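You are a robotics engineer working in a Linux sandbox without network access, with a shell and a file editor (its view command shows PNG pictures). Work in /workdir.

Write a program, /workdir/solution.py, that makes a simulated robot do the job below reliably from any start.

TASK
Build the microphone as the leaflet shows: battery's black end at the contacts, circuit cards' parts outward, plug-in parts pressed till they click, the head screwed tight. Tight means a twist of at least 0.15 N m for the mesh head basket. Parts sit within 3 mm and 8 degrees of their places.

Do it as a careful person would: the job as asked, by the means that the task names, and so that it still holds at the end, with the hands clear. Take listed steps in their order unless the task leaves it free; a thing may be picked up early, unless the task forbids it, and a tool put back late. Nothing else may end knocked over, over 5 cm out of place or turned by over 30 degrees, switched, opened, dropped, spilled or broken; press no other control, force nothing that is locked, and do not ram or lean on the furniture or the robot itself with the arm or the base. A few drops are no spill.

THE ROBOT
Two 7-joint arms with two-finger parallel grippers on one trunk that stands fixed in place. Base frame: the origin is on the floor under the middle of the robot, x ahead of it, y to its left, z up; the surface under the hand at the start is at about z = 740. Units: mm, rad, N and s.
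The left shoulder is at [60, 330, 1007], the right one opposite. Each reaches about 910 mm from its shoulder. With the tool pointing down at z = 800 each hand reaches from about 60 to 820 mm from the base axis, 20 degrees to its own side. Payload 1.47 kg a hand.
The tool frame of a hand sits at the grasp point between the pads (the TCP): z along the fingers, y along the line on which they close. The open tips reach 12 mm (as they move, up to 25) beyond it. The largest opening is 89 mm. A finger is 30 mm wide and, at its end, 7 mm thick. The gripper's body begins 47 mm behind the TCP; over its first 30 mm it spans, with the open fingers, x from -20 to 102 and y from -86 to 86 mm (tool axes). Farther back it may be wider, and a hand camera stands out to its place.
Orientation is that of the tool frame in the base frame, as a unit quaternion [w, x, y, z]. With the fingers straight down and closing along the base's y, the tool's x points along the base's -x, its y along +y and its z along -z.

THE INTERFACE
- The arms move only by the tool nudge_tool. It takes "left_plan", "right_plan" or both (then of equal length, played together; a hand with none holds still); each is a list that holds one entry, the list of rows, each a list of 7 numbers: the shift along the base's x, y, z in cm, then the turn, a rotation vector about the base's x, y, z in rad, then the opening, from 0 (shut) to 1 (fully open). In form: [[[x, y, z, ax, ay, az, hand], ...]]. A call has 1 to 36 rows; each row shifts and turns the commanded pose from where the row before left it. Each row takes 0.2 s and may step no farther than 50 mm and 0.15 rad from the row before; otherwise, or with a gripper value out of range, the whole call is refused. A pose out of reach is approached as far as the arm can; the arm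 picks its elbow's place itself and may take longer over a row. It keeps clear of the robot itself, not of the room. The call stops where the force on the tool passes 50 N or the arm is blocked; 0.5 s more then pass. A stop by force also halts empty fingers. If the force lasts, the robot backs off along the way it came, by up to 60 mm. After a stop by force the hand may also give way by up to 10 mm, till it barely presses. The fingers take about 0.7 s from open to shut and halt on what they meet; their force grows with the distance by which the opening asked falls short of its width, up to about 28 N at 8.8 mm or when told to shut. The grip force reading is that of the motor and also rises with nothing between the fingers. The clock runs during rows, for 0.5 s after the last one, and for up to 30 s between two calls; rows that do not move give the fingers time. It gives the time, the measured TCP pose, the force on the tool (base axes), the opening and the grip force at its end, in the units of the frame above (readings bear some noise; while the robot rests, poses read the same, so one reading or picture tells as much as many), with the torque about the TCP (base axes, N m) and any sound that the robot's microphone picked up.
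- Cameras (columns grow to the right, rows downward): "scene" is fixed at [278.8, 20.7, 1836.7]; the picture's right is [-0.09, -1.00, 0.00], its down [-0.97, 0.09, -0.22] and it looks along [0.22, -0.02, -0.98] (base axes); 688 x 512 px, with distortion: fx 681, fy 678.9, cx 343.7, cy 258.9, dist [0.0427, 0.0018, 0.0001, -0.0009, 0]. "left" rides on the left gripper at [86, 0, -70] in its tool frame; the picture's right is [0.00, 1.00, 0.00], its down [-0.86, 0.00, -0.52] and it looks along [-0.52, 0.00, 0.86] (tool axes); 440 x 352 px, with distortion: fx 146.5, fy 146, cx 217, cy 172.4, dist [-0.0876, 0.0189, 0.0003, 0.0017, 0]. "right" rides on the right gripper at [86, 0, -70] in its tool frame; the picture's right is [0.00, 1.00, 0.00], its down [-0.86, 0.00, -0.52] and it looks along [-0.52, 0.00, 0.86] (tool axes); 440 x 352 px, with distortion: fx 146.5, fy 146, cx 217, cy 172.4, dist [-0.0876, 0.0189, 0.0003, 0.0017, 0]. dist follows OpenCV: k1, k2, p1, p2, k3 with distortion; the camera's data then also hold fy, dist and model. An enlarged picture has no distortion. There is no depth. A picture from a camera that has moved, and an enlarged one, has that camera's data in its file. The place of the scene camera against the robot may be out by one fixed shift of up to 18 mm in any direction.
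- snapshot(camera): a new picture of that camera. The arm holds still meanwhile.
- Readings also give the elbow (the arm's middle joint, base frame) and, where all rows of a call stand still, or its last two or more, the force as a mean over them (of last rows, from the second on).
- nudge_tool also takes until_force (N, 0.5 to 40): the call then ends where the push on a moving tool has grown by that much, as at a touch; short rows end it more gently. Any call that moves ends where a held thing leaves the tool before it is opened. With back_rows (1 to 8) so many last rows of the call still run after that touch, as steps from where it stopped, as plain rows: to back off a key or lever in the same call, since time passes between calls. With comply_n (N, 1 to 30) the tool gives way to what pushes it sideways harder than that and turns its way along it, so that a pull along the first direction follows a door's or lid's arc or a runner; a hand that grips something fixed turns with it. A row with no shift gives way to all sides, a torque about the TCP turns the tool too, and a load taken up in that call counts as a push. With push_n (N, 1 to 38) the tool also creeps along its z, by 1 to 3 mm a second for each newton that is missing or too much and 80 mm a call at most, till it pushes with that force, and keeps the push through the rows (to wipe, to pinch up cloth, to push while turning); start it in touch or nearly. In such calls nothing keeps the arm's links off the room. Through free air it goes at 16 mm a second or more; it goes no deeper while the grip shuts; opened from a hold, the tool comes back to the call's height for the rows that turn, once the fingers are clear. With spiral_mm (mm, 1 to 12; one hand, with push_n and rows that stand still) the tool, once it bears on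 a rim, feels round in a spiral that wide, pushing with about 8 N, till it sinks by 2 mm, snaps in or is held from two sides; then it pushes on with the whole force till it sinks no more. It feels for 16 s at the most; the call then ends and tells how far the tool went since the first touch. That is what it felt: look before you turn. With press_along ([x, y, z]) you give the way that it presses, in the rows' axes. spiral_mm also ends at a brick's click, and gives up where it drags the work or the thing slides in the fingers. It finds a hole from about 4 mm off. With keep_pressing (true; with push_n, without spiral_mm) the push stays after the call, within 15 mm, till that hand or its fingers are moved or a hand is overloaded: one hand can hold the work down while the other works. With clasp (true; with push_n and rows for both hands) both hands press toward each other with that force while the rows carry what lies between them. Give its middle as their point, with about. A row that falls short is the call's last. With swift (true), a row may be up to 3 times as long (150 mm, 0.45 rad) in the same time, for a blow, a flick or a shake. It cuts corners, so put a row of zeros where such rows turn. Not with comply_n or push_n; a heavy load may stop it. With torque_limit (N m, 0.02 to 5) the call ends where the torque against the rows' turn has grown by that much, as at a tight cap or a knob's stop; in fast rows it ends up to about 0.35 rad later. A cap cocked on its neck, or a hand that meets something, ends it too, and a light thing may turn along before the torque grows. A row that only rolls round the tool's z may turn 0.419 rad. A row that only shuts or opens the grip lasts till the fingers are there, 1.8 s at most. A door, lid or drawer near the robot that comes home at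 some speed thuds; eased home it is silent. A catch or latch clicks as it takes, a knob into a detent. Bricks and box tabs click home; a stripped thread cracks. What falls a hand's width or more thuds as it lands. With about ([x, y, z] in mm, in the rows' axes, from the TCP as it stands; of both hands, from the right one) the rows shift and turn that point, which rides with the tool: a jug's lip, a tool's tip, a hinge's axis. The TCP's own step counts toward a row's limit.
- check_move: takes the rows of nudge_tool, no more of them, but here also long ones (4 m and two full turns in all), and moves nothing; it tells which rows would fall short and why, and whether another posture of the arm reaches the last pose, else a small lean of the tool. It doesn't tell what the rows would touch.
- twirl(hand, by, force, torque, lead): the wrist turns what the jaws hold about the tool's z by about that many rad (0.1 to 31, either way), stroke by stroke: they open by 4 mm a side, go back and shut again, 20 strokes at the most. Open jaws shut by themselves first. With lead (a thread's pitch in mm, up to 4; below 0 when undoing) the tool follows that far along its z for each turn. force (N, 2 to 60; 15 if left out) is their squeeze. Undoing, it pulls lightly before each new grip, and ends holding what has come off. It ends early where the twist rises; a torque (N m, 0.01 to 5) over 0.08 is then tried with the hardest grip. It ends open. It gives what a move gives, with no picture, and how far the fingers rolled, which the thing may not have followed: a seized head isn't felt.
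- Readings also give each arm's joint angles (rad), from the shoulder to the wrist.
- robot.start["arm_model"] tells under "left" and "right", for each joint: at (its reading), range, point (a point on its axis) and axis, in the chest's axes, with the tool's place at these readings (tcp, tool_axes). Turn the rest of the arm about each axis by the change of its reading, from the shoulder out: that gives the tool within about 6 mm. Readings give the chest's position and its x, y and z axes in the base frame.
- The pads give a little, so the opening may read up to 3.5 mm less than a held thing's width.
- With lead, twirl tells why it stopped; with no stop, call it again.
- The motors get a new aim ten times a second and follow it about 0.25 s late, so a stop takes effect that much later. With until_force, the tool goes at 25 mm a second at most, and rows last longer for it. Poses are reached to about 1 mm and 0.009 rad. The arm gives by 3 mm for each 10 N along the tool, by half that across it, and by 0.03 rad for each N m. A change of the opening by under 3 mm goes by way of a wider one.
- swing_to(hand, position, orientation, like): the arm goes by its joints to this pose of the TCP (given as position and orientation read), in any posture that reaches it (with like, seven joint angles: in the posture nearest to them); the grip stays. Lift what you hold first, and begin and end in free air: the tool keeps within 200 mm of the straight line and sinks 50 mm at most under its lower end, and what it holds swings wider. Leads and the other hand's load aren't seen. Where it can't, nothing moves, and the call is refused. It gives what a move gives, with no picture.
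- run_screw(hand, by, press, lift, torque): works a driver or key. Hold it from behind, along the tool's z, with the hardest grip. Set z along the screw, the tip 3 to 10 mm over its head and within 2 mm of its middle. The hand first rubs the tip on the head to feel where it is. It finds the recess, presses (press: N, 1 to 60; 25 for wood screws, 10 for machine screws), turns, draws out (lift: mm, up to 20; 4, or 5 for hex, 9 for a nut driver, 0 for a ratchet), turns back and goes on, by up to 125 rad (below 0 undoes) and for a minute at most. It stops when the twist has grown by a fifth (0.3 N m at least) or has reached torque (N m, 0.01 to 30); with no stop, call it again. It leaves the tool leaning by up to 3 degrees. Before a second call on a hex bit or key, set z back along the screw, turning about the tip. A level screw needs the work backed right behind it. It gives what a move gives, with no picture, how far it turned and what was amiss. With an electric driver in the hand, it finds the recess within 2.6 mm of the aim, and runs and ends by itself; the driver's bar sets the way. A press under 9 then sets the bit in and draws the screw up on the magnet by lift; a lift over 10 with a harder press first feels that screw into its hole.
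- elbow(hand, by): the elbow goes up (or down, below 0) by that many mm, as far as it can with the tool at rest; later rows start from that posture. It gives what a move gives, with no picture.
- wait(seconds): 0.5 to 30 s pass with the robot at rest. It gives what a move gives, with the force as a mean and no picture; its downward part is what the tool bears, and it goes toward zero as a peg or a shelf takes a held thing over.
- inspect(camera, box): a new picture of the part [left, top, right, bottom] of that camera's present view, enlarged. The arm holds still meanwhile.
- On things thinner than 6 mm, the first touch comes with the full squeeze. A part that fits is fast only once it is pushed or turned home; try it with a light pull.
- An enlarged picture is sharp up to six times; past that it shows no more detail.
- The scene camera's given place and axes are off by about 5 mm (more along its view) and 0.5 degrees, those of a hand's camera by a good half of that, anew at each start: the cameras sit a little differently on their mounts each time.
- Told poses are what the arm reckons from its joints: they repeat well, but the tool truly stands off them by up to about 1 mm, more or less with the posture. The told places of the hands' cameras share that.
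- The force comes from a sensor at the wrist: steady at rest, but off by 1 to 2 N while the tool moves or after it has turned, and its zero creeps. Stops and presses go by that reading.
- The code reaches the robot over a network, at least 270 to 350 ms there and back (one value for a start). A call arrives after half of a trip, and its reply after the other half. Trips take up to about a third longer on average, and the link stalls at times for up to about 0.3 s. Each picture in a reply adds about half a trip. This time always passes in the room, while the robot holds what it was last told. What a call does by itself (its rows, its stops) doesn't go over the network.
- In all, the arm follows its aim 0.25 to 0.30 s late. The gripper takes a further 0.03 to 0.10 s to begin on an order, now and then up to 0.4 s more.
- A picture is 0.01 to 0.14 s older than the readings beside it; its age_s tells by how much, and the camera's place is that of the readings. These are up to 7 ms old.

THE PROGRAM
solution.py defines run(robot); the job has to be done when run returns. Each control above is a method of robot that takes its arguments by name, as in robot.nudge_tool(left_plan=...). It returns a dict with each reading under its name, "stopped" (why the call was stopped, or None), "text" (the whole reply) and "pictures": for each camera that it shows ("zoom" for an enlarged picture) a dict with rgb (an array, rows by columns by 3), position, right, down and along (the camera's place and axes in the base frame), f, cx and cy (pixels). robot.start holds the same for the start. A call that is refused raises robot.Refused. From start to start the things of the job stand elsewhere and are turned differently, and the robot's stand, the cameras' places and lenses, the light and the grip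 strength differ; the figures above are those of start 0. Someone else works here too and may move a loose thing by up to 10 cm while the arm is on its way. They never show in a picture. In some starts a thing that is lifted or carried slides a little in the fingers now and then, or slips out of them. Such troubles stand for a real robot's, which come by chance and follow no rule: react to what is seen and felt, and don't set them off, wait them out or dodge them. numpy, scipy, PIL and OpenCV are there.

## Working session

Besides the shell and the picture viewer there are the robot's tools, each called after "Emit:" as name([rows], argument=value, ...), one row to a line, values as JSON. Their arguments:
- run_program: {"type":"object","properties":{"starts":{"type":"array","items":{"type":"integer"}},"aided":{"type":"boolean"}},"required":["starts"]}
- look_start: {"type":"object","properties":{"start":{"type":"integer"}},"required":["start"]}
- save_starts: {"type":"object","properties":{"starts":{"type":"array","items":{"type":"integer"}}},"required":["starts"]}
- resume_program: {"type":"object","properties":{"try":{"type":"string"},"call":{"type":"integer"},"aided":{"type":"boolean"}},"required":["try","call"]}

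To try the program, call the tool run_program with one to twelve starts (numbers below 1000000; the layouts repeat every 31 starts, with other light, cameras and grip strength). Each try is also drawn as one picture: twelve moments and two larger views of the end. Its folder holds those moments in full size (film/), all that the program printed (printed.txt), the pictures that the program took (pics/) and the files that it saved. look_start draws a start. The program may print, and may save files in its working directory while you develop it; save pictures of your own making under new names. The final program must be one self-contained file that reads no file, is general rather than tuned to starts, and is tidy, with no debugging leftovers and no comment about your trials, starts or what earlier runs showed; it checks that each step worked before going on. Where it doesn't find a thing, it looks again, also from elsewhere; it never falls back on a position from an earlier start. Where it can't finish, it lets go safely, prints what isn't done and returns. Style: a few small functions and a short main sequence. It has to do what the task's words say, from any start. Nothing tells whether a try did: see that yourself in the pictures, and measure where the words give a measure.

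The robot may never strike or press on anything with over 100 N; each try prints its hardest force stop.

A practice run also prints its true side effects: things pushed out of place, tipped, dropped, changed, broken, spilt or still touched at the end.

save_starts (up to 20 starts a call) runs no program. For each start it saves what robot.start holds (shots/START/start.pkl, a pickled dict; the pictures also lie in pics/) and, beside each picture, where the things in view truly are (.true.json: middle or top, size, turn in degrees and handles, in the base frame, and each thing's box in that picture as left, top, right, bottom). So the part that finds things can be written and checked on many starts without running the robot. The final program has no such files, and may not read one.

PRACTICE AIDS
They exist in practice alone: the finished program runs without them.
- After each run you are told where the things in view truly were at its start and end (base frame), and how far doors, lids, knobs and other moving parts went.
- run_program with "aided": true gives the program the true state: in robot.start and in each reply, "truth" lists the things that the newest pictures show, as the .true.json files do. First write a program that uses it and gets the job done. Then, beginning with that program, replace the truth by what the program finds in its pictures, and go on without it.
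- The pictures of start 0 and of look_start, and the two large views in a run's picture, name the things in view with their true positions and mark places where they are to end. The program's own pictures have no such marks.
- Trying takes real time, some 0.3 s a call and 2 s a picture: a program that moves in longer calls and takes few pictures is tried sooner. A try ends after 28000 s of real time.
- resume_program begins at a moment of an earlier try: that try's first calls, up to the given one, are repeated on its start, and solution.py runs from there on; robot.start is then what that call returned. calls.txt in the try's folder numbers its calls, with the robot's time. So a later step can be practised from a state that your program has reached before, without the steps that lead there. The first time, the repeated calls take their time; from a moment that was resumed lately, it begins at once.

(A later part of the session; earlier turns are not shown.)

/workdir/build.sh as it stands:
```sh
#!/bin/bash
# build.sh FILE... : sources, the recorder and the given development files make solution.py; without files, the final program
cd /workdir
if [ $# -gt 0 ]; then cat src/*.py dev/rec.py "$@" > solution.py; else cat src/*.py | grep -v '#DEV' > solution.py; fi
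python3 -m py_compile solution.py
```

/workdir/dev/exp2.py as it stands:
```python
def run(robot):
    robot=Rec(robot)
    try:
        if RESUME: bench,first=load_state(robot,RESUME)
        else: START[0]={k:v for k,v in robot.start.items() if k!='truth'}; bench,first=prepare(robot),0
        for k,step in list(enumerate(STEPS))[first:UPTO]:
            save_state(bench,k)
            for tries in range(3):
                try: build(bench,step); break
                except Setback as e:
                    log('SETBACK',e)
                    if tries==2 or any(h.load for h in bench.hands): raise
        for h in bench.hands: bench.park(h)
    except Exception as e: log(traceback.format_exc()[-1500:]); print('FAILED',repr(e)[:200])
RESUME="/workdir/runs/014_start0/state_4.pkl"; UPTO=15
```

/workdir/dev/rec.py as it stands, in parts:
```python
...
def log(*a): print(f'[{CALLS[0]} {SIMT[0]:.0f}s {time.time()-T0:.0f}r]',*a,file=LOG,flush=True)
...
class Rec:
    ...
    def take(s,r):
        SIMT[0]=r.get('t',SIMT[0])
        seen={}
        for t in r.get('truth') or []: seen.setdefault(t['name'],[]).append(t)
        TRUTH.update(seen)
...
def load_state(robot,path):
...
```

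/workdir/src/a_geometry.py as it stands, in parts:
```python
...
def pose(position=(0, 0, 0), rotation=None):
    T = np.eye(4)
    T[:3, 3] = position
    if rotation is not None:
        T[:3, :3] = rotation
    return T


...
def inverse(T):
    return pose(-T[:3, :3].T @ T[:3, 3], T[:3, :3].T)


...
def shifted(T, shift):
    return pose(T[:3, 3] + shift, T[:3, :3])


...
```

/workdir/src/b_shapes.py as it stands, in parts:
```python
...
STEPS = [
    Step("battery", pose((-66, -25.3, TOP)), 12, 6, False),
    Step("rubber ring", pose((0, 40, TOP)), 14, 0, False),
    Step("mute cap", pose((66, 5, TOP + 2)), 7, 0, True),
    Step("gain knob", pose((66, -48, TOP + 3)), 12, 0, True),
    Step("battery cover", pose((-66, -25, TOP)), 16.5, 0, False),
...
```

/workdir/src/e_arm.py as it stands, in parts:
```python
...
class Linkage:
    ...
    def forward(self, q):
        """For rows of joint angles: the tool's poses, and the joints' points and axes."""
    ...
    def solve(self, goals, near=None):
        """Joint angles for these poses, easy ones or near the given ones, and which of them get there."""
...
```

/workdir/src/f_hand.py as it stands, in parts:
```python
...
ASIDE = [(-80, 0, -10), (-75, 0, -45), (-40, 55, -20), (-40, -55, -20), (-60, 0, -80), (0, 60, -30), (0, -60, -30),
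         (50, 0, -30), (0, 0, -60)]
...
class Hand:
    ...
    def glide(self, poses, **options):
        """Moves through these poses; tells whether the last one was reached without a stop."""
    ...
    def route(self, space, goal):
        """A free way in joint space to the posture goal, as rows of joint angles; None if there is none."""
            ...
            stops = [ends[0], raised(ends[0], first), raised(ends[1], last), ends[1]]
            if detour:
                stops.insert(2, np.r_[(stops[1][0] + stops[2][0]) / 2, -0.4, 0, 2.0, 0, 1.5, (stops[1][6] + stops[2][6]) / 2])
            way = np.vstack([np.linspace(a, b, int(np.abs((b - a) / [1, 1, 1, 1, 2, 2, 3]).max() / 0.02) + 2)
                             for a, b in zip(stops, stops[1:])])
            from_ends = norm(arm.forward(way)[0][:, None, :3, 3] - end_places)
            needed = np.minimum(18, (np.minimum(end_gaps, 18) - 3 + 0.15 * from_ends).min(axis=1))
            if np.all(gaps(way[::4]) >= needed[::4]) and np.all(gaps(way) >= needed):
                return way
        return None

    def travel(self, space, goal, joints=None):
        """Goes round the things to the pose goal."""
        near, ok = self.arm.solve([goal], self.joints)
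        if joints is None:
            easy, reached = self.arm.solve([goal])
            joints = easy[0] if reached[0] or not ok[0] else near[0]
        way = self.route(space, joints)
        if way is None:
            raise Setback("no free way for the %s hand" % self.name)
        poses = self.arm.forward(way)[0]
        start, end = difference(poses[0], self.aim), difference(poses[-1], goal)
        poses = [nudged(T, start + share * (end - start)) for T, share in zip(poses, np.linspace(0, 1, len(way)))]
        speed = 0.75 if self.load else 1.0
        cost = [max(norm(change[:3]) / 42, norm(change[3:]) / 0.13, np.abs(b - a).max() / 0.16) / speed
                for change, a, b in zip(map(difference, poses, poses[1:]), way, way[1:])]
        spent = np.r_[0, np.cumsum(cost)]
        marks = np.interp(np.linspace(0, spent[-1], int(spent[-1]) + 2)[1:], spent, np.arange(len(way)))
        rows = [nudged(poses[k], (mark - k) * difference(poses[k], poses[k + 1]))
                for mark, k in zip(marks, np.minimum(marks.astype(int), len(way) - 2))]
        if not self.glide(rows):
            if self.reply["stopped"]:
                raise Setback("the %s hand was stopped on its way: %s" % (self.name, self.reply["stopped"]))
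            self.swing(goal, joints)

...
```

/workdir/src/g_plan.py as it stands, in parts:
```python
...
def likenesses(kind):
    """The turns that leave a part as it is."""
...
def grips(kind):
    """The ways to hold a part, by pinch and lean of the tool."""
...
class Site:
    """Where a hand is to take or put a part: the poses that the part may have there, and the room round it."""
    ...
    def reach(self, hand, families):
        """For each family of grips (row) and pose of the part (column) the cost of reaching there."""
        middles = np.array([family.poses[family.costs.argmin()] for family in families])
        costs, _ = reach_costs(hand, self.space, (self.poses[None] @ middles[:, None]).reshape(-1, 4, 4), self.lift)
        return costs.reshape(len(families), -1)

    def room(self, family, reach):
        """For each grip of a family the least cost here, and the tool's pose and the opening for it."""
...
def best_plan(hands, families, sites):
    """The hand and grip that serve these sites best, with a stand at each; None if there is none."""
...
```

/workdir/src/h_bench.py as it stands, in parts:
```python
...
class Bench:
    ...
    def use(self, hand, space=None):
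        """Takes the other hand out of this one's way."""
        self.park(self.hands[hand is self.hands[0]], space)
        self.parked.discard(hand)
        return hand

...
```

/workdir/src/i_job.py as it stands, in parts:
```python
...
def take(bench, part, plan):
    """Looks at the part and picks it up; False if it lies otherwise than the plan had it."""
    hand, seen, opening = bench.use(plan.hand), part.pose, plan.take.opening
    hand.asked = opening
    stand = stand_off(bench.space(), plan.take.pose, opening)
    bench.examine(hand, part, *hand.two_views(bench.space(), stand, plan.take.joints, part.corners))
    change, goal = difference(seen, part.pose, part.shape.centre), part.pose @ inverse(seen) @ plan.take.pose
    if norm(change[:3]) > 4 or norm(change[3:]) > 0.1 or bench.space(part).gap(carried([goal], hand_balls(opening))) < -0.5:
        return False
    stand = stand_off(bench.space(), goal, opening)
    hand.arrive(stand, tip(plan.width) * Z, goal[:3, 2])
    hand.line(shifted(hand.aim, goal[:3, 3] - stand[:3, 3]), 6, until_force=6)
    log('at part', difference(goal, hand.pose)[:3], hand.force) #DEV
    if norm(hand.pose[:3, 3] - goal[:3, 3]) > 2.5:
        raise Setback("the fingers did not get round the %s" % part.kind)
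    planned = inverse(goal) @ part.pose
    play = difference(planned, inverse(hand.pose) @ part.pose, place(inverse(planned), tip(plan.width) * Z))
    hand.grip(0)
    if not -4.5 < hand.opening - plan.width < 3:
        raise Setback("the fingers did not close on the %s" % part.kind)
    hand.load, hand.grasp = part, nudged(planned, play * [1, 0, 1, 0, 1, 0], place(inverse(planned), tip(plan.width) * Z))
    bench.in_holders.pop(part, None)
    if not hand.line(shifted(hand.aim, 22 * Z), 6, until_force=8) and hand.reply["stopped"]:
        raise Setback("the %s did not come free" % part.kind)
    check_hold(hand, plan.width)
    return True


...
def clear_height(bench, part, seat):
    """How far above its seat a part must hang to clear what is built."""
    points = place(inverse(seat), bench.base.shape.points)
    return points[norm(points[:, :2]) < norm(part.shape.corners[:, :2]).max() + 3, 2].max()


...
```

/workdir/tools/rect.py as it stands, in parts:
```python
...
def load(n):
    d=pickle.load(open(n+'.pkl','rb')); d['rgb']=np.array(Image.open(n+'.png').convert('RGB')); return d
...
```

```bash
cd /workdir && cut -c1-260 runs/015_start0/log.txt | grep -v "arrive miss\|^  \|^left_\|^right_\|STATE"
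```

```text
[201 327s 220r] ===== battery cover left 1.1 40.6 [ 0.   14.   12.34] lean 30 60.6
[206 338s 227r] examine battery cover ['4719/0.69', '3058/0.40', '3778/0.55', '193/0.02', '523/0.06', '619/0.08'] (309.7,368.9,746.5) yaw 127.9 z(-0.177,0.018,0.98) [-0.34 -1.49 -0.69 -0.61  1.6  -0.49]
[208 342s 229r] at part [-0.03 -0.08  0.11] [ 0.1 -0.1  0. ]
[212 346s 233r] hold [0.5  0.51] 40.5 [-0.56 -0.17 -0.09 -0.08 -0.28 -0.41] [-1.88 -0.17 -1.48 -0.27 -3.07 -0.24]
[221 360s 247r] hold [0.55 0.54] 40.5 [-0.1   0.08  0.25 -0.4  -0.18  0.24] [-0.55  0.07  0.37 -0.31  0.22  0.2 ]
[221 360s 247r] refit base 0.5670150695601857 [-1.64  0.71 -0.15 -0.26  0.24  0.38]
[221 360s 247r]     local (0.48684414851102187, 1289.7223756114606) [ 0.26 -0.31  0.01] (500.0,-10.6,748.0) yaw -90.1 z(0.010,0.003,1.00)
[227 370s 256r]     nudge_tool {'until_force': 4} {'stopped': 'stopped in row 6 (left hand): the force on the tool changed by as much as was asked; the c'}
[227 370s 256r] touch: left 1.5 of 16.5 [0.2 0.1 0.8]
[228 372s 261r]    push 20 {}  [-8.3  5.9 19.5]
[228 372s 261r] pushed: left 0.5 [-8.3  5.9 19.5] [ 0.7  -0.19  0.51 -0.15 -0.97  0.18]
[232 376s 266r] SEAT battery cover 0.68 [-0.01  0.09  0.94  0.23 -2.58 -0.21] TRUE off [0.   0.   2.25] yaw -1 tilt 0 foot 26
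[232 376s 267r] ===== frame right 2.0 16 [-5.55  0.   68.79] lean 60 36
[237 395s 282r] examine frame ['6026/0.52', '6024/0.52', '6024/0.52', '0/0.00', '0/0.00'] (530.3,179.0,771.1) yaw 100.0 z(-0.997,0.058,-0.05) [ 0.79 -3.98 -2.8  -5.99  0.88 -0.3 ]
[237 395s 283r] ===== frame right 1.8 16 [ 2.85 -0.   54.09] lean 45 36
[241 405s 293r] examine frame ['5496/0.48', '5496/0.48', '5313/0.47', '0/0.00', '0/0.00', '0/0.00'] (530.7,179.2,771.7) yaw 101.9 z(-0.997,0.056,-0.06) [ 0.42  0.06  0.23 -0.14 -0.41  0.09]
[246 416s 300r] at part [-0.08 -0.2  -0.76] [ 0.  -0.2 -0.4]
[250 419s 305r] hold [0.66 0.7 ] 15.9 [ 0.16 -0.14 -0.19  0.48 -0.24  0.1 ] [ 0.44 -0.14 -0.66  0.49 -0.41  0.12]
[258 431s 321r] hold [0.63 0.64] 15.9 [ 0.11 -0.03 -0.24  0.06 -0.15  0.16] [ 0.29 -0.02 -0.47  0.06 -0.19  0.16]
[258 431s 321r] refit base 0.6407253771218681 [ 0.98  2.16 -0.08  0.39 -0.25 -0.31]
[258 431s 321r]     local (0.5136649429877352, 1451.0841896600211) [0.   0.69 0.01] (500.6,-7.6,748.1) yaw -90.3 z(0.003,-0.004,1.00)
[264 440s 329r]     nudge_tool {'until_force': 4} {'stopped': 'stopped in row 4 (right hand): the force on the tool changed by as much as was asked; the '}
[264 440s 329r] touch: left 1.9 of 12.0 [-0.2 -0.2  0.2]
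[265 443s 334r]     nudge_tool {'push_n': 20.0, 'press_along': [0, 0, -1]} {'heard': 'snap'}
[265 443s 334r]    push 20 {}  [-6.9 -6.3 20.8]
[265 443s 334r] pushed: left 0.9 [-6.9 -6.3 20.8] [ 1.22 -1.51  0.85  0.11 -0.26  0.17]
[269 447s 339r] SEAT frame 0.55 [ 0.52 -0.34  0.19  0.04 -0.07  0.25] TRUE off [ 0. -0.  1.] yaw 0 tilt 0 foot 27
[269 447s 341r] ===== card left 0.8 2 [-5.05  0.   54.68] lean 15 22
[274 462s 351r] examine card ['856/0.31'] (585.0,250.5,748.9) yaw -89.8 z(-0.043,-0.000,1.00) [-1.05  0.1  -0.15  0.   -0.46  0.44]
[277 467s 354r] at part [0.5  0.13 0.06] [ 0.   0.  -0.1]
[280 470s 358r] hold [0.75 0.76] 2.1 [ 0.5   0.11  0.26 -0.07  0.41  0.09] [ 0.47  0.12  0.65 -0.09  0.2   0.09]
[287 476s 367r] hold [0.8  0.81] 2.1 [ 0.08 -0.1   0.18  0.2  -0.14 -0.04] [ 0.12 -0.1   0.33  0.2  -0.26 -0.04]
[287 476s 367r] refit base 0.6200287619313473 [-0.55 -2.87  0.22 -0.24 -0.3   0.29]
[287 476s 367r]     local (0.6666387409306493, 1566.437018557608) [-0.17  0.25 -0.19] (500.4,-9.9,748.6) yaw -90.2 z(-0.002,0.001,1.00)
[293 487s 375r] touch: left -0.7 of 44.0 [0.1 0.1 0.1]
[293 487s 375r] pushed: left -0.7 [0.1 0.1 0.1] [ 0.04  0.07 21.34  0.04 -0.33  0.25]
[297 490s 378r] SEAT card 0.77 [-0.13 -0.02  0.17  0.21 -0.01 -1.13] TRUE off [-0.02 -0.    0.7 ] yaw -2 tilt 0 foot 65
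[297 490s 379r] ===== card left 0.8 2 [-5.05  0.   54.68] lean 15 22
[301 501s 385r] examine card ['897/0.38'] (585.1,325.9,747.8) yaw -89.9 z(-0.042,-0.015,1.00) [-0.31  0.26 -0.56  0.31 -0.09  0.25]
[306 508s 389r] at part [-0.17 -0.21  0.45] [ 0.1  0.1 -0.2]
[309 512s 393r] hold [0.77 0.82] 2.1 [-0.43 -0.07 -0.31  0.1  -0.61 -0.04] [-0.02 -0.07 -0.97  0.1  -0.64 -0.03]
[316 523s 403r] hold [0.81 0.83] 2.1 [-0.06  0.06 -0.08 -0.05 -0.08 -0.08] [ 0.3   0.06 -0.58 -0.06 -0.1  -0.08]
[316 523s 403r] refit base 0.6698921737438892 [ 0.2   0.49  0.39  0.07 -0.08  0.03]
[316 523s 404r]     local (0.6757356580326815, 1756.9537256133463) [-0.29 -0.03 -0.52] (500.4,-10.2,748.2) yaw -90.0 z(-0.004,0.001,1.00)
[322 534s 411r] touch: left -0.8 of 44.0 [-0.1  0.2 -0.1]
[322 534s 411r] pushed: left -0.8 [-0.1  0.2 -0.1] [ 0.2   0.05 21.2  -0.02 -0.23  0.45]
[326 537s 414r] SEAT card 0.76 [ 0.34 -0.07 -1.31  0.57  0.5  -0.53] TRUE off [ 1.02 -0.    0.7 ] yaw -0 tilt 0 foot 65
[326 537s 419r] ===== tube left 0.4 48 [ 0.  0. 26.] lean 0 68
[330 546s 425r] examine tube ['3827/0.32', '0/0.00', '2992/0.25'] (644.1,73.5,748.4) yaw 3.0 z(-0.001,0.001,1.00) [-0.49  1.01  2.53 -0.03 -0.09  0.  ]
[335 554s 429r] at part [0.14 0.68 0.51] [ 0.  -0.2 -0.1]
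[339 558s 434r] hold [0.61 0.65] 48.0 [ 0.05 -0.02  0.54 -0.15 -0.03 -0.06] [-0.22 -0.03  0.8  -0.15 -0.04 -0.06]
[347 564s 442r] hold [0.67 0.69] 48.0 [-0.11  0.01  0.13 -0.15  0.04 -0.09] [-0.28  0.01  0.28 -0.16  0.05 -0.09]
[347 564s 442r] refit base 0.6089780413027098 [-0.13  0.02  0.44  0.06  0.04 -0.02]
[347 564s 442r]     local (0.5657577069872834, 1765.4220875048425) [-0.57  0.02  0.13] (500.1,-10.0,749.0) yaw -90.1 z(-0.003,0.000,1.00)
[353 577s 452r] touch: left -1.1 of 76.0 [ 0.1  0.2 -0.8]
[354 580s 456r]    push 20 {}  [-5.3  3.5 16.4]
[354 580s 456r] pushed: left -6.2 [-5.3  3.5 16.4] [ 0.63 -1.48 -6.23 -0.36 -0.19  0.43]
[358 583s 461r] SEAT tube 0.64 [-0.01 -0.14 -1.19 -0.16 -0.04 -0.4 ] TRUE off [ 1.  -0.   0.8] yaw -29 tilt 0 foot 59
[358 583s 464r] ===== deck left 1.0 43 [-1.    1.    6.46] lean 15 63
[362 598s 474r] examine deck ['5309/0.60', '5310/0.60', '3887/0.45', '3901/0.45', '5300/0.60', '5211/0.60'] (504.3,329.6,748.9) yaw 156.8 z(-0.004,-0.016,1.00) [-0.49  0.77  0.45 -8.94 -2.83 -0.61]
[362 598s 477r] ===== deck left 1.0 43 [-0.71  1.23  6.46] lean 15 63
[366 609s 485r] examine deck ['5258/0.60', '5257/0.60', '5266/0.60', '3975/0.46', '3958/0.46', '5146/0.60'] (503.9,329.2,749.4) yaw 156.7 z(-0.003,-0.011,1.00) [-0.36 -0.33  0.44 -0.26  0.06 -0.09]
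[371 618s 490r] at part [0.38 0.09 0.49] [ 0.1  0.  -0.1]
[374 622s 494r] hold [0.66 0.67] 43.5 [ 0.55  0.02  0.56  0.1  -0.11 -0.07] [ 0.71  0.02  0.43  0.1  -0.08 -0.07]
[381 629s 502r] hold [0.75 0.77] 43.5 [ 0.09  0.03 -0.07  0.    0.01 -0.05] [ 0.3   0.03 -0.29 -0.    0.03 -0.04]
[381 629s 502r] refit base 0.5087513236114021 [-0.37 -0.78  0.53  0.05  0.15  0.21]
[381 629s 502r]     local (0.5013622575577368, 3255.0808893264993) [ 0.1   0.15 -0.07] (500.4,-9.6,748.8) yaw -90.2 z(0.001,-0.005,1.00)
[387 638s 508r] touch: left 1.4 of 8.0 [-0.1  0.1  3.1]
[388 641s 511r]     nudge_tool {'push_n': 20.0, 'press_along': [0, 0, -1]} {'heard': 'snap'}
[388 641s 511r]    push 20 {}  [-7.3  4.6 18.9]
[388 641s 511r] pushed: left 0.4 [-7.3  4.6 18.9] [ 0.2   0.28  0.39 -0.07 -0.07 -0.57]
[392 644s 516r] SEAT deck 0.68 [ 0.04  0.34  0.09 -0.05 -0.44  0.72] TRUE off [ 0.  -0.   1.6] yaw -1 tilt 0 foot 131
[392 644s 518r] ===== saddle left 1.0 13 [ 0.  -0.  17.5] lean 0 33
[396 654s 524r] examine saddle ['1235/0.74', '401/0.23', '1243/0.75', '341/0.20', '710/0.39', '0/0.00', '504/0.28', '556/0.26', '383/0.21', '0/0.00', '250/0.14'] (642.9,302.3,747.9) yaw 134.6 z(0.005,-0.002,1.00) [ 0.2   0.37 -0.88  0.29  1.4   0.54]
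[401 662s 528r] at part [ 0.21  0.15 -0.05] [-0.1  0.  -0.2]
[404 665s 531r] hold [0.58 0.58] 13.2 [ 0.07  0.05  0.11 -0.13 -0.02 -0.08] [-0.01  0.05  0.21 -0.13 -0.08 -0.08]
[411 675s 543r] hold [0.53 0.53] 13.2 [-0.02  0.03  0.04 -0.1  -0.08 -0.02] [-0.08  0.03  0.12 -0.1  -0.13 -0.02]
[411 675s 543r] refit base 0.6547888459963352 [ 0.09 -0.72  0.54 -0.28  0.04 -0.05]
[411 675s 543r]     local (0.699353838794166, 1719.1083276058826) [-0.03  0.17  0.  ] (499.6,-9.9,748.6) yaw -90.1 z(0.002,-0.003,1.00)
[417 685s 551r]     nudge_tool {'until_force': 4} {'stopped': 'stopped in row 4 (left hand): the force on the tool changed by as much as was asked; the c', 'heard': 'snap'}
[417 685s 551r] touch: left 0.9 of 8.0 [0.9 0.4 0.2]
[418 687s 555r]    push 20 {}  [-6.3  4.4 19.5]
[418 687s 555r] pushed: left 0.7 [-6.3  4.4 19.5] [ 0.55 -0.35  0.68 -0.28 -0.12  0.33]
[422 690s 559r] SEAT saddle 0.78 [ 0.03 -0.05  1.13  0.66  0.31  0.1 ] TRUE off [ 0.   -0.    2.55] yaw -0 tilt 0 foot 137
[422 690s 562r] ===== capsule right 3.1 29.9 [ 0.   1.5 25. ] lean 90 49.9
[427 709s 573r] examine capsule ['2861/0.68', '2860/0.68', '1951/0.49', '1849/0.45', '1674/0.40', '1659/0.39'] (370.0,0.4,754.1) yaw -88.5 z(-1.000,-0.027,0.00) [ 1.34 -0.13  0.56 -0.04  0.57  0.52]
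[430 715s 576r] at part [-0.13 -0.28  0.32] [0.1 0.1 0.3]
[433 719s 579r] hold [0.83 0.84] 30.0 [ 0.16  0.04  0.2  -0.06 -0.28 -0.07] [ 0.19  0.04  0.18 -0.06 -0.35 -0.07]
[435 733s 589r]     nudge_tool {} {'right hand out of reach, approached as far as the arm can': 'row 25 (row 25: the arm is stretched; short by 12.0 mm and 0.052 rad)'}
[435 733s 589r] SETBACK the right hand does not get there: it found no way there; nothing moved
[435 733s 589r] ~~~~~~^^^^^^^^^^^^^^^^^^^^^^^^^^^^^
Refused: it found no way there; nothing moved

During handling of the above exception, another exception occurred:

Traceback (most recent call last):
<run_path>.Setback: the right hand does not get there: it found no way there; nothing moved
```

```bash
cd /workdir && ls -t view | head -100 | tr '\n' ' '; echo; ls view | grep -i leaf; tail -5 runs/015_start0/calls.txt | cut -c1-300; grep -h "heard" runs/014_start0/log.txt runs/015_start0/log.txt | cut -c1-100
```

```text
d0.png a.png d73.png d46.png d71.png d69.png d79.png d68.png d76.png d67.png d75.png d65.png d74.png d72.png d64.png tints.pkl b.png 
431 716.9 s nudge_tool
432 718.6 s nudge_tool
433 718.9 s inspect
434 727.4 s nudge_tool
435 733.3 s nudge_tool
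[166 269s 279r]     nudge_tool {'push_n': 20.0, 'press_along': [0, 0, -1]} {'heard': 'snap'}
[196 321s 328r]     nudge_tool {'push_n': 20.0, 'press_along': [0, 0, -1], 'spiral_mm': 3} {'stopped
[265 443s 334r]     nudge_tool {'push_n': 20.0, 'press_along': [0, 0, -1]} {'heard': 'snap'}
[388 641s 511r]     nudge_tool {'push_n': 20.0, 'press_along': [0, 0, -1]} {'heard': 'snap'}
[417 685s 551r]     nudge_tool {'until_force': 4} {'stopped': 'stopped in row 4 (left hand): the for
```

```bash
cd /workdir && ls runs/002_start1 runs/003_start1 | head -60; ls runs/002_start1/pics | head -40; sed -n 20,32p <(grep "spiral" runs/014_start0/log.txt) ; grep "^\[196" runs/014_start0/log.txt | head -1
```

```text
runs/002_start1:
pics

runs/003_start1:
calls.txt
film
film.png
pics
printed.txt
solution.py
000_left.json
000_left.png
000_right.json
000_right.png
000_scene.json
000_scene.png
[196 321s 328r]     nudge_tool {'push_n': 20.0, 'press_along': [0, 0, -1], 'spiral_mm': 3} {'stopped': 'stopped in row 8 (right hand): it sank and bears again, or is held from two sides; the com', 'the right tool went since the first touch': [-0.6, -0.4, -8.6], 'heard': 'snap'}
```

```bash
cd /workdir && ls runs/003_start1/pics | head -80 | tr '\n' ' '; cat runs/003_start1/calls.txt | head -40
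```

```text
000_left.json 000_left.png 000_right.json 000_right.png 000_scene.json 000_scene.png 002_scene.json 002_scene.png 003_zoom.json 003_zoom.png 004_zoom.json 004_zoom.png 005_zoom.json 005_zoom.png 006_zoom.json 006_zoom.png 007_zoom.json 007_zoom.png 008_zoom.json 008_zoom.png 009_zoom.json 009_zoom.png 010_zoom.json 010_zoom.png 011_zoom.json 011_zoom.png 013_zoom.json 013_zoom.png 014_zoom.json 014_zoom.png 1 3.4 s nudge_tool
2 3.8 s snapshot
3 4.3 s inspect
4 4.9 s inspect
5 5.5 s inspect
6 6.0 s inspect
7 6.6 s inspect
8 7.1 s inspect
9 7.7 s inspect
10 8.2 s inspect
11 8.8 s inspect
12 9.3 s inspect
13 9.9 s inspect
```

```bash
cd /workdir && python3 - <<'E'
import cv2,numpy as np
ims=[cv2.imread(f'runs/003_start1/pics/{k:03d}_zoom.png') for k in (3,4,5,6,7,8,9,10,11,13,14)]
print([i.shape for i in ims])
ims=[cv2.resize(i,(460,342)) for i in ims]+[np.zeros((342,460,3),'u1')]
cv2.imwrite('view/a.png',np.vstack([np.hstack(ims[k:k+4]) for k in (0,4,8)]))
E
```

```text
[(510, 688, 3), (510, 688, 3), (510, 688, 3), (510, 688, 3), (510, 688, 3), (510, 688, 3), (510, 688, 3), (510, 688, 3), (510, 688, 3), (510, 688, 3), (510, 688, 3)]
```

View /workdir/view/a.png

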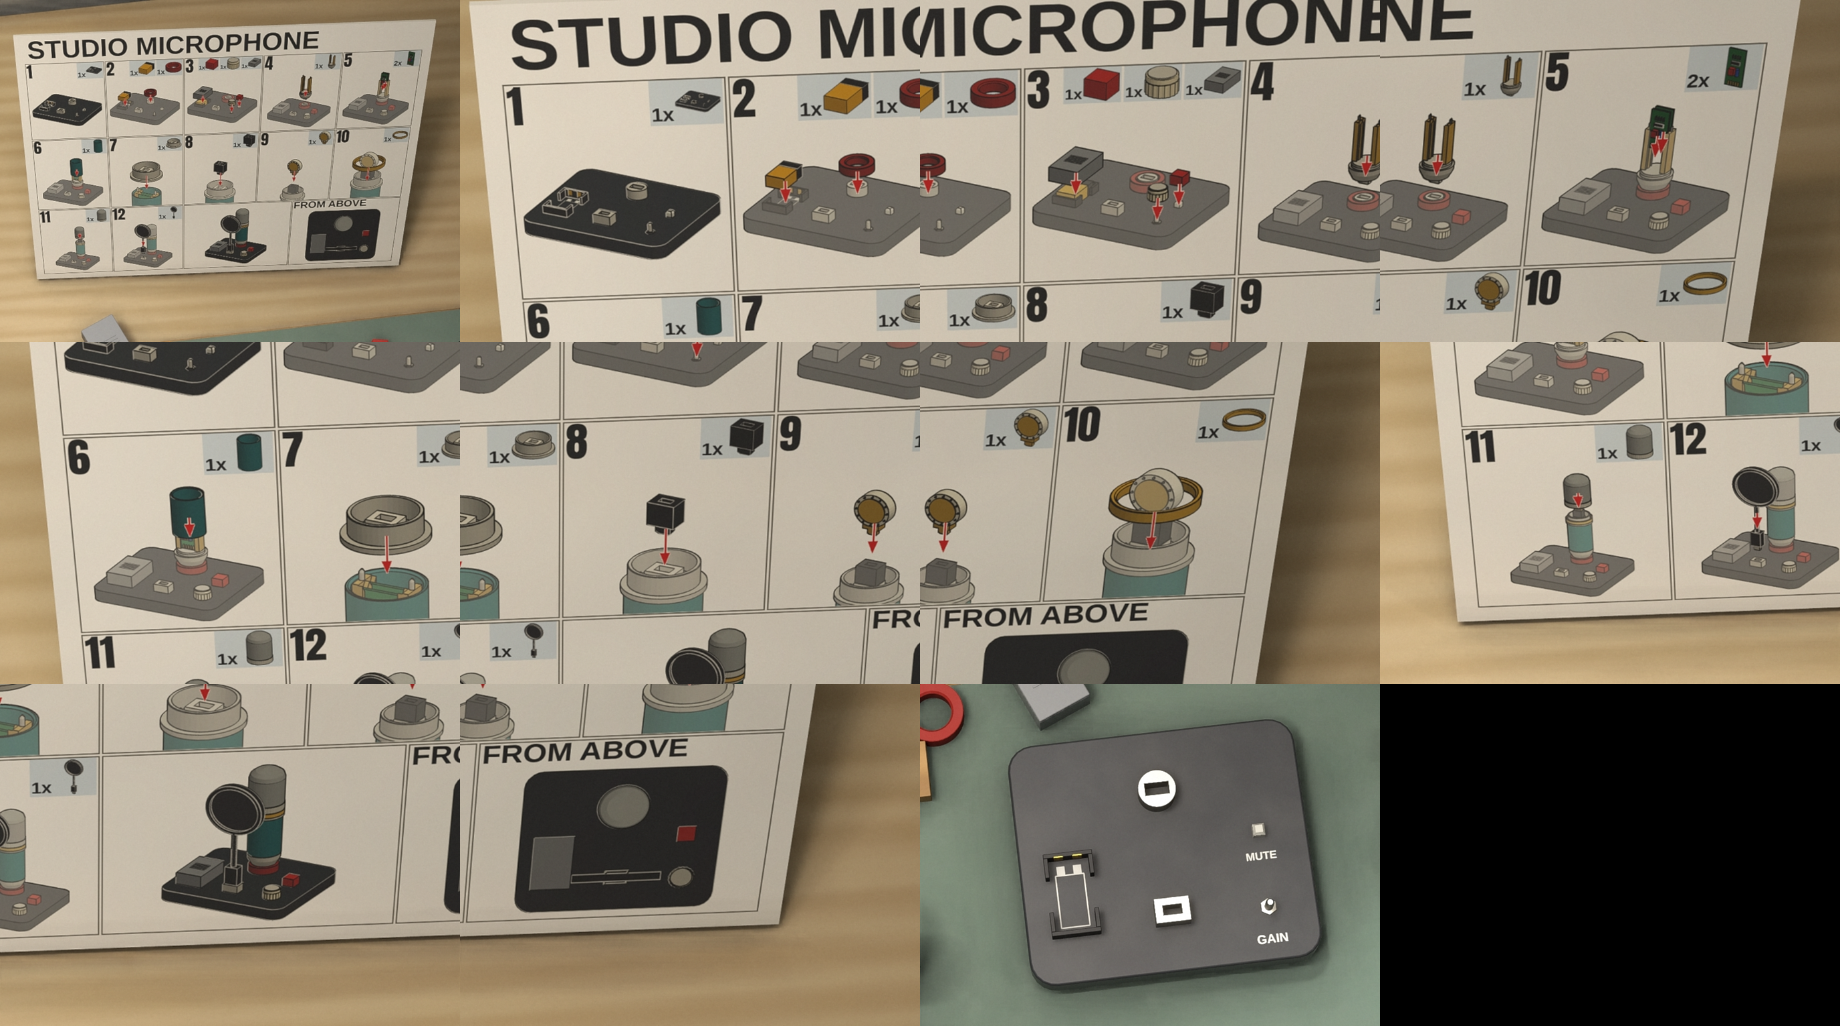

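```bash
cd /workdir && export OMP_NUM_THREADS=1 OPENBLAS_NUM_THREADS=1 && cat > tools/st.py <<'E'
__name__='x'
exec(open('/workdir/tools/det.py').read())
class Still:
    Refused=RuntimeError
    def __init__(s,path): s.start=pickle.load(open(path,'rb'))['start']
    def wait(s,**k): return s.start
def offline(path):
    b,k=load_state(Still(path),path)
    return b,k
E
cat > /tmp/p2.py <<'E'
exec(open('/workdir/tools/st.py').read())
b,k=offline('runs/015_start0/state_11.pkl'); step=STEPS[k]
part=next(p for p in b.loose if p.kind==step.kind)
space, likes = b.space(part), likenesses(part.kind)
seat = shifted(b.base.pose @ step.seat, step.drop * Z)
sites=[Site(space, part.pose @ likes, 45, (20, 12, 6)),Site(space, seat @ likes[:24], clear_height(b, part, step.seat) - step.drop + 15, (8,))]
plan=best_plan(b.hands,grips(part.kind),sites)
print(plan.cost,plan.take.joints,plan.put.joints,plan.put.pose)
fams=grips('capsule')
for h in b.hands:
    rs=[s.reach(h,fams) for s in sites]
    for f,*rows in zip(fams,*rs):
        out=[]
        for s,r in zip(sites,rows):
            out.append((float(r.min().round(2)), float((s.room(f,r)[0]+f.costs).min().round(2)) if np.isfinite(r.min()) else None))
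        print(h.name,f.width,f.poses[0][:3,2],'%.2f'%f.costs.min(),out)
h=plan.hand; h.joints=h.arm.solve([shifted(plan.take.pose,22*Z)],plan.take.joints)[0][0]; h.opening=30;h.asked=0; h.load=part; h.grasp=inverse(plan.grip)
way=h.route(b.space(),h.arm.solve([shifted(plan.put.pose,25*Z)@pose(ASIDE[0])],plan.put.joints)[0][0])
P=h.arm.forward(way)[0]
for q,T in list(zip(way,P))[::10]: print(q,T[:3,3])
E
python3 /tmp/p2.py
```

```text
3.118693786329855 [ 0.86  0.23 -0.    2.38 -0.01  0.52  0.85] [ 1.02  0.31 -0.07  2.38 -2.14  1.29 -0.36] [[ -0.    -0.     1.   516.99]
 [  0.01   1.     0.   -10.27]
 [ -1.     0.01  -0.   926.26]
 [  0.     0.     0.     1.  ]]
left 29.9 [ 0.   -0.97  0.26] 1.37 [(0.58, 3.83), (2.8, 4.17)]
left 29.9 [ 0. -1. -0.] 1.15 [(0.0, 2.13), (2.41, 3.55)]
left 29.9 [ 0.   -0.97 -0.26] 0.96 [(0.03, 2.91), (1.24, 2.2)]
left 29.9 [ 0.   -0.87 -0.5 ] 0.80 [(0.11, 4.07), (0.44, 1.24)]
left 29.9 [ 0.   -0.71 -0.71] 0.68 [(0.25, inf), (0.25, 0.93)]
left 29.9 [ 0.   -0.5  -0.87] 0.60 [(0.44, inf), (0.11, 0.73)]
left 29.9 [ 0.   -0.26 -0.97] 0.56 [(0.69, inf), (0.03, 0.59)]
left 29.9 [ 0.  0. -1.] 0.53 [(1.12, inf), (0.0, 0.53)]
left 29.9 [ 0.    0.26 -0.97] 0.56 [(2.04, inf), (0.03, 0.59)]
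left 29.9 [ 0.    0.5  -0.87] 0.60 [(1.8, inf), (0.11, 0.73)]
left 29.9 [ 0.    0.71 -0.71] 0.68 [(1.06, inf), (0.25, 0.93)]
left 29.9 [ 0.    0.87 -0.5 ] 0.80 [(0.11, 4.07), (0.44, 1.24)]
left 29.9 [ 0.    0.97 -0.26] 0.96 [(0.03, 2.91), (0.69, 1.64)]
left 29.9 [ 0.  1. -0.] 1.15 [(0.0, 2.13), (0.99, 2.13)]
left 29.9 [0.   0.97 0.26] 1.37 [(0.03, 3.27), (1.34, 4.08)]
left 9.8 [ 0.97 -0.    0.26] 1.04 [(1.36, inf), (2.75, 4.01)]
left 9.8 [ 1. -0. -0.] 0.83 [(1.38, inf), (1.7, 2.62)]
left 9.8 [ 0.97 -0.   -0.26] 0.63 [(1.59, inf), (0.83, 1.57)]
left 9.8 [ 0.87 -0.   -0.5 ] 0.47 [(1.46, inf), (0.44, 1.0)]
left 9.8 [ 0.71 -0.   -0.71] 0.35 [(1.39, inf), (0.24, 0.63)]
left 9.8 [ 0.5  -0.   -0.87] 0.27 [(1.25, inf), (0.11, 0.42)]
left 9.8 [ 0.26 -0.   -0.97] 0.22 [(1.13, inf), (0.03, 0.25)]
left 9.8 [ 0.  0. -1.] 0.21 [(1.12, inf), (0.0, 0.21)]
left 9.8 [-0.26  0.   -0.97] 0.22 [(1.17, inf), (0.03, 0.25)]
left 9.8 [-0.5   0.   -0.87] 0.27 [(1.27, inf), (0.11, 0.42)]
left 9.8 [-0.71  0.   -0.71] 0.35 [(1.4, inf), (0.24, 0.63)]
left 9.8 [-0.87  0.   -0.5 ] 0.47 [(1.47, inf), (0.44, 1.0)]
left 9.8 [-0.97  0.   -0.26] 0.63 [(1.5, inf), (0.68, 1.42)]
left 9.8 [-1.  0. -0.] 0.83 [(1.39, inf), (0.98, 1.91)]
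left 9.8 [-0.97  0.    0.26] 1.04 [(1.36, inf), (1.34, 2.88)]
right 29.9 [ 0.   -0.97  0.26] 1.37 [(0.72, 3.96), (2.8, 4.17)]
right 29.9 [ 0. -1. -0.] 1.15 [(0.02, 2.15), (2.42, 3.56)]
right 29.9 [ 0.   -0.97 -0.26] 0.96 [(0.03, 2.91), (1.4, 2.36)]
right 29.9 [ 0.   -0.87 -0.5 ] 0.80 [(0.11, 4.07), (0.44, 1.24)]
right 29.9 [ 0.   -0.71 -0.71] 0.68 [(0.25, inf), (0.25, 0.93)]
right 29.9 [ 0.   -0.5  -0.87] 0.60 [(0.44, inf), (0.11, 0.73)]
right 29.9 [ 0.   -0.26 -0.97] 0.56 [(0.69, inf), (0.03, 0.59)]
right 29.9 [ 0.  0. -1.] 0.53 [(1.13, inf), (0.0, 0.53)]
right 29.9 [ 0.    0.26 -0.97] 0.56 [(2.07, inf), (0.03, 0.59)]
right 29.9 [ 0.    0.5  -0.87] 0.60 [(1.8, inf), (0.11, 0.73)]
right 29.9 [ 0.    0.71 -0.71] 0.68 [(1.14, inf), (0.25, 0.93)]
right 29.9 [ 0.    0.87 -0.5 ] 0.80 [(0.11, 4.07), (0.44, 1.24)]
right 29.9 [ 0.    0.97 -0.26] 0.96 [(0.03, 2.91), (0.68, 1.64)]
right 29.9 [ 0.  1. -0.] 1.15 [(0.0, 2.13), (0.99, 2.13)]
right 29.9 [0.   0.97 0.26] 1.37 [(0.03, 3.27), (1.34, 4.08)]
right 9.8 [ 0.97 -0.    0.26] 1.04 [(1.43, inf), (inf, None)]
right 9.8 [ 1. -0. -0.] 0.83 [(1.45, inf), (2.52, inf)]
right 9.8 [ 0.97 -0.   -0.26] 0.63 [(1.46, inf), (0.87, 1.61)]
right 9.8 [ 0.87 -0.   -0.5 ] 0.47 [(1.4, inf), (0.44, 1.0)]
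right 9.8 [ 0.71 -0.   -0.71] 0.35 [(1.33, inf), (0.25, 0.64)]
right 9.8 [ 0.5  -0.   -0.87] 0.27 [(1.23, inf), (0.11, 0.43)]
right 9.8 [ 0.26 -0.   -0.97] 0.22 [(1.14, inf), (0.03, 0.25)]
right 9.8 [ 0.  0. -1.] 0.21 [(1.12, inf), (0.0, 0.21)]
right 9.8 [-0.26  0.   -0.97] 0.22 [(1.15, inf), (0.03, 0.25)]
right 9.8 [-0.5   0.   -0.87] 0.27 [(1.23, inf), (0.11, 0.43)]
right 9.8 [-0.71  0.   -0.71] 0.35 [(1.34, inf), (0.25, 0.64)]
right 9.8 [-0.87  0.   -0.5 ] 0.47 [(1.41, inf), (0.44, 1.0)]
right 9.8 [-0.97  0.   -0.26] 0.63 [(1.47, inf), (0.69, 1.43)]
right 9.8 [-1.  0. -0.] 0.83 [(1.45, inf), (1.79, inf)]
right 9.8 [-0.97  0.    0.26] 1.04 [(1.43, inf), (inf, None)]
[ 0.86  0.17 -0.    2.38 -0.01  0.58  0.85] [343.56  -0.15 798.67]
[ 0.89  0.15 -0.01  2.38 -0.32  0.67  0.62] [352.51 -27.94 804.39]
[ 0.92  0.12 -0.03  2.39 -0.72  0.79  0.34] [383.62 -58.85 824.85]
[ 0.95  0.09 -0.04  2.39 -1.12  0.9   0.06] [429.   -73.9  864.63]
[ 0.98  0.06 -0.06  2.4  -1.51  1.01 -0.22] [474.43 -64.89 924.25]
[ 1.01  0.02 -0.07  2.41 -1.91  1.12 -0.5 ] [503.42 -30.45 999.05]
```

```bash
cd /workdir && python3 - <<'E'
p='src/f_hand.py'; s=open(p).read()
s=s.replace("""                return way
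        return None""","""                log('   route', detour, first, last, ends[0], ends[1]) #DEV
                return way
        return None""")
s=s.replace("""        if not self.glide(rows):
            if self""","""        done = self.glide(rows)
        log('   went', len(rows), self.joints, 'elbow off' if np.abs(self.joints - joints).max() > 0.3 else '') #DEV
        if not done:
            if self""")
open(p,'w').write(s)
E
sed -i 's#^RESUME=.*#RESUME="/workdir/runs/015_start0/state_11.pkl"; UPTO=15#' dev/exp2.py; ./build.sh dev/exp2.py; grep STATE runs/015_start0/log.txt
```

```text
[201 327s 219r] STATE 4 at call 201
[232 376s 267r] STATE 5 at call 232
[269 447s 340r] STATE 6 at call 269
[297 490s 378r] STATE 7 at call 297
[326 537s 415r] STATE 8 at call 326
[358 583s 461r] STATE 9 at call 358
[392 644s 516r] STATE 10 at call 392
[422 690s 559r] STATE 11 at call 422
```

Emit:
resume_program(try="015_start0", call=422, aided=true)

```text
start 0: the program ran to its end; ended at 737 s after 16 calls; force stops 0; side effects: mic capsule is still touched; picture: runs/016_start0/film.png
truly, at the start (base frame, mm): microphone desk base middle [500.0, -10.0, 768.0], turned -90.0 degrees; rubber damping ring middle [308.0, 77.0, 754.0], turned 61.0 degrees; preamp circuit card middle [581.0, 250.0, 780.0], turned -90.0 degrees; preamp circuit card middle [581.0, 325.0, 780.0], turned -90.0 degrees; microphone body tube middle [644.0, 73.0, 785.0], turned -28.0 degrees; brass trim ring middle [485.0, -195.0, 765.0], turned -90.0 degrees; nine volt battery middle [343.0, 239.0, 758.0], turned -82.0 degrees; microphone frame middle [473.0, 184.0, 771.0], turned -78.0 degrees; capsule deck middle [504.0, 329.0, 758.0], turned -23.0 degrees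; capsule saddle middle [643.0, 302.0, 761.0], turned 135.0 degrees; microphone capsule middle [349.0, 0.0, 754.0], turned -88.0 degrees; mesh head basket middle [625.0, -208.0, 785.0], turned 132.0 degrees; battery cover middle [308.0, 369.0, 759.0], turned -52.0 degrees; gain knob middle [386.0, 154.0, 758.0], turned -176.0 degrees; mute button cap middle [297.0, 0.0, 747.0], turned -103.0 degrees; pop filter middle [545.0, -330.0, 850.0], turned -90.0 degrees
truly, at the end (base frame, mm): microphone desk base middle [500.0, -10.0, 768.0], turned -90.0 degrees; rubber damping ring middle [540.0, -10.0, 780.0], turned 100.0 degrees; preamp circuit card middle [533.0, -10.0, 844.0], turned -92.0 degrees; preamp circuit card middle [548.0, -10.0, 844.0], turned 90.0 degrees; microphone body tube middle [541.0, -10.0, 843.0], turned -29.0 degrees; brass trim ring middle [485.0, -195.0, 765.0], turned -90.0 degrees; nine volt battery middle [474.0, 56.0, 782.0], turned -90.0 degrees; microphone frame middle [540.0, -10.0, 831.0], turned 90.0 degrees; capsule deck middle [540.0, -10.0, 889.0], turned -91.0 degrees; capsule saddle middle [540.0, -10.0, 898.0], turned -90.0 degrees; microphone capsule middle [561.0, -245.0, 1275.0], turned 179.0 degrees; mesh head basket middle [625.0, -208.0, 785.0], turned 132.0 degrees; battery cover middle [475.0, 56.0, 785.0], turned 89.0 degrees; gain knob middle [453.0, -76.0, 785.0], turned -57.0 degrees; mute button cap middle [506.0, -76.0, 783.0], turned -91.0 degrees; pop filter middle [545.0, -330.0, 850.0], turned -90.0 degrees
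FAILED Setback('the right hand does not get there: it found no way there; nothing moved')
```

```bash
cd /workdir && cut -c1-260 runs/016_start0/log.txt | grep -v "arrive miss" | head -30
```

```text
[423 695s 244r] STATE 11 at call 423
[423 695s 246r] ===== capsule right 3.1 29.9 [ 0.   1.5 25. ] lean 90 49.9
[423 695s 246r]    route False 0 0 [ 1.2   0.55 -0.75  1.52  0.38  1.24  1.96] [-1.15 -0.51 -0.    2.05 -0.    1.6  -0.02]
[424 703s 250r]    went 22 [ 0.13 -0.85 -0.72  2.   -0.53  1.82  0.6 ] elbow off
[424 703s 250r]    route False 0 0 [-1.24 -0.52  0.07  2.05  0.03  1.6  -0.04] [ 0.97  0.02  0.05  2.55 -0.01  0.57  1.01]
[425 708s 252r]    went 22 [-0.71 -0.14  1.76  2.54  0.24  0.58  0.83] elbow off
[426 708s 253r]    route False 0 0 [-0.71 -0.14  1.76  2.54  0.24  0.58  0.83] [ 0.86  0.18 -0.    2.38 -0.01  0.58  0.85]
[427 712s 254r]    went 11 [-0.12  0.33  0.97  2.35 -0.47  0.65  1.19] elbow off
[428 712s 256r] examine capsule ['3018/0.72', '3018/0.72', '2077/0.52', '1866/0.45', '2016/0.50', '1864/0.45'] (369.6,0.7,753.7) yaw -88.5 z(-1.000,-0.026,0.01) [ 0.85  0.19  0.24 -0.09  0.77  0.48]
[432 719s 259r] at part [-0.23 -0.73  0.42] [-0.1 -0.2  0.2]
[435 722s 262r] hold [0.83 0.83] 30.0 [-0.27  0.08 -0.35 -0.03 -0.14 -0.06] [-0.14  0.09 -0.53 -0.03 -0.14 -0.06]
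[435 722s 262r]    route False 180 60 [-0.12  0.32  0.97  2.35 -0.44  0.66  1.15] [ 0.42  1.67 -1.95  0.68 -2.91  2.87  1.39]
[437 737s 272r]     nudge_tool {} {'right hand out of reach, approached as far as the arm can': 'row 26 (row 26: the arm is stretched; short by 22.0 mm and 0.087 rad)'}
[437 737s 272r]    went 80 [ 0.08  1.35 -0.85  0.43 -2.73  2.55  1.37] elbow off
[437 737s 272r] SETBACK the right hand does not get there: it found no way there; nothing moved
[437 737s 272r] ~~~~~~^^^^^^^^^^^^^^^^^^^^^^^^^^^^^
  File "solution.py", line 1792, in g
    r=f(**k); CALLS[0]+=1; s.take(r)
           ~~~~~~~~~~~~^^
Refused: it found no way there; nothing moved

During handling of the above exception, another exception occurred:

Traceback (most recent call last):
  File "solution.py", line 1851, in run
    try: build(bench,step); break
```

```bash
cd /workdir && python3 - <<'E'
p='src/i_job.py'; s=open(p).read()
s=s.replace("""    hand, seen, opening = bench.use(plan.hand), part.pose, plan.take.opening
    hand.asked = opening
""","""    hand, opening = bench.use(plan.hand), plan.take.opening
    part.pose = seen = plan.take.pose @ inverse(plan.grip)
    hand.asked = opening
""")
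open(p,'w').write(s)
E
./build.sh dev/exp2.py
```

```text
(no output)
```

Emit:
resume_program(try="015_start0", call=422, aided=true)

```text
start 0: the program ran to its end; ended at 932 s after 125 calls; force stops 0; side effects: mic basket is still touched; picture: runs/017_start0/film.png
truly, at the start (base frame, mm): microphone desk base middle [500.0, -10.0, 768.0], turned -90.0 degrees; rubber damping ring middle [308.0, 77.0, 754.0], turned 61.0 degrees; preamp circuit card middle [581.0, 250.0, 780.0], turned -90.0 degrees; preamp circuit card middle [581.0, 325.0, 780.0], turned -90.0 degrees; microphone body tube middle [644.0, 73.0, 785.0], turned -28.0 degrees; brass trim ring middle [485.0, -195.0, 765.0], turned -90.0 degrees; nine volt battery middle [343.0, 239.0, 758.0], turned -82.0 degrees; microphone frame middle [473.0, 184.0, 771.0], turned -78.0 degrees; capsule deck middle [504.0, 329.0, 758.0], turned -23.0 degrees; capsule saddle middle [643.0, 302.0, 761.0], turned 135.0 degrees; microphone capsule middle [349.0, 0.0, 754.0], turned -88.0 degrees; mesh head basket middle [625.0, -208.0, 785.0], turned 132.0 degrees; battery cover middle [308.0, 369.0, 759.0], turned -52.0 degrees; gain knob middle [386.0, 154.0, 758.0], turned -176.0 degrees; mute button cap middle [297.0, 0.0, 747.0], turned -103.0 degrees; pop filter middle [545.0, -330.0, 850.0], turned -90.0 degrees
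truly, at the end (base frame, mm): microphone desk base middle [502.0, -11.0, 768.0], turned -91.0 degrees; rubber damping ring middle [541.0, -12.0, 780.0], turned 100.0 degrees; preamp circuit card middle [534.0, -11.0, 844.0], turned -91.0 degrees; preamp circuit card middle [549.0, -12.0, 844.0], turned 89.0 degrees; microphone body tube middle [542.0, -12.0, 843.0], turned -30.0 degrees; brass trim ring middle [542.0, -11.0, 945.0], turned 14.0 degrees; microphone frame middle [542.0, -12.0, 831.0], turned 89.0 degrees; capsule deck middle [541.0, -11.0, 946.0], turned -91.0 degrees; capsule saddle middle [541.0, -11.0, 955.0], turned -90.0 degrees; microphone capsule middle [541.0, -11.0, 981.0], turned 89.0 degrees; mesh head basket middle [541.0, -11.0, 990.0], turned -176.0 degrees; battery cover middle [478.0, 55.0, 785.0], turned 88.0 degrees; gain knob middle [453.0, -76.0, 785.0], turned -58.0 degrees; mute button cap middle [506.0, -77.0, 783.0], turned -92.0 degrees; pop filter middle [545.0, -330.0, 850.0], turned -90.0 degrees; microphone kit board middle [480.0, -10.0, 754.0], turned -90.0 degrees
FAILED Setback('the basket does not go in')
```

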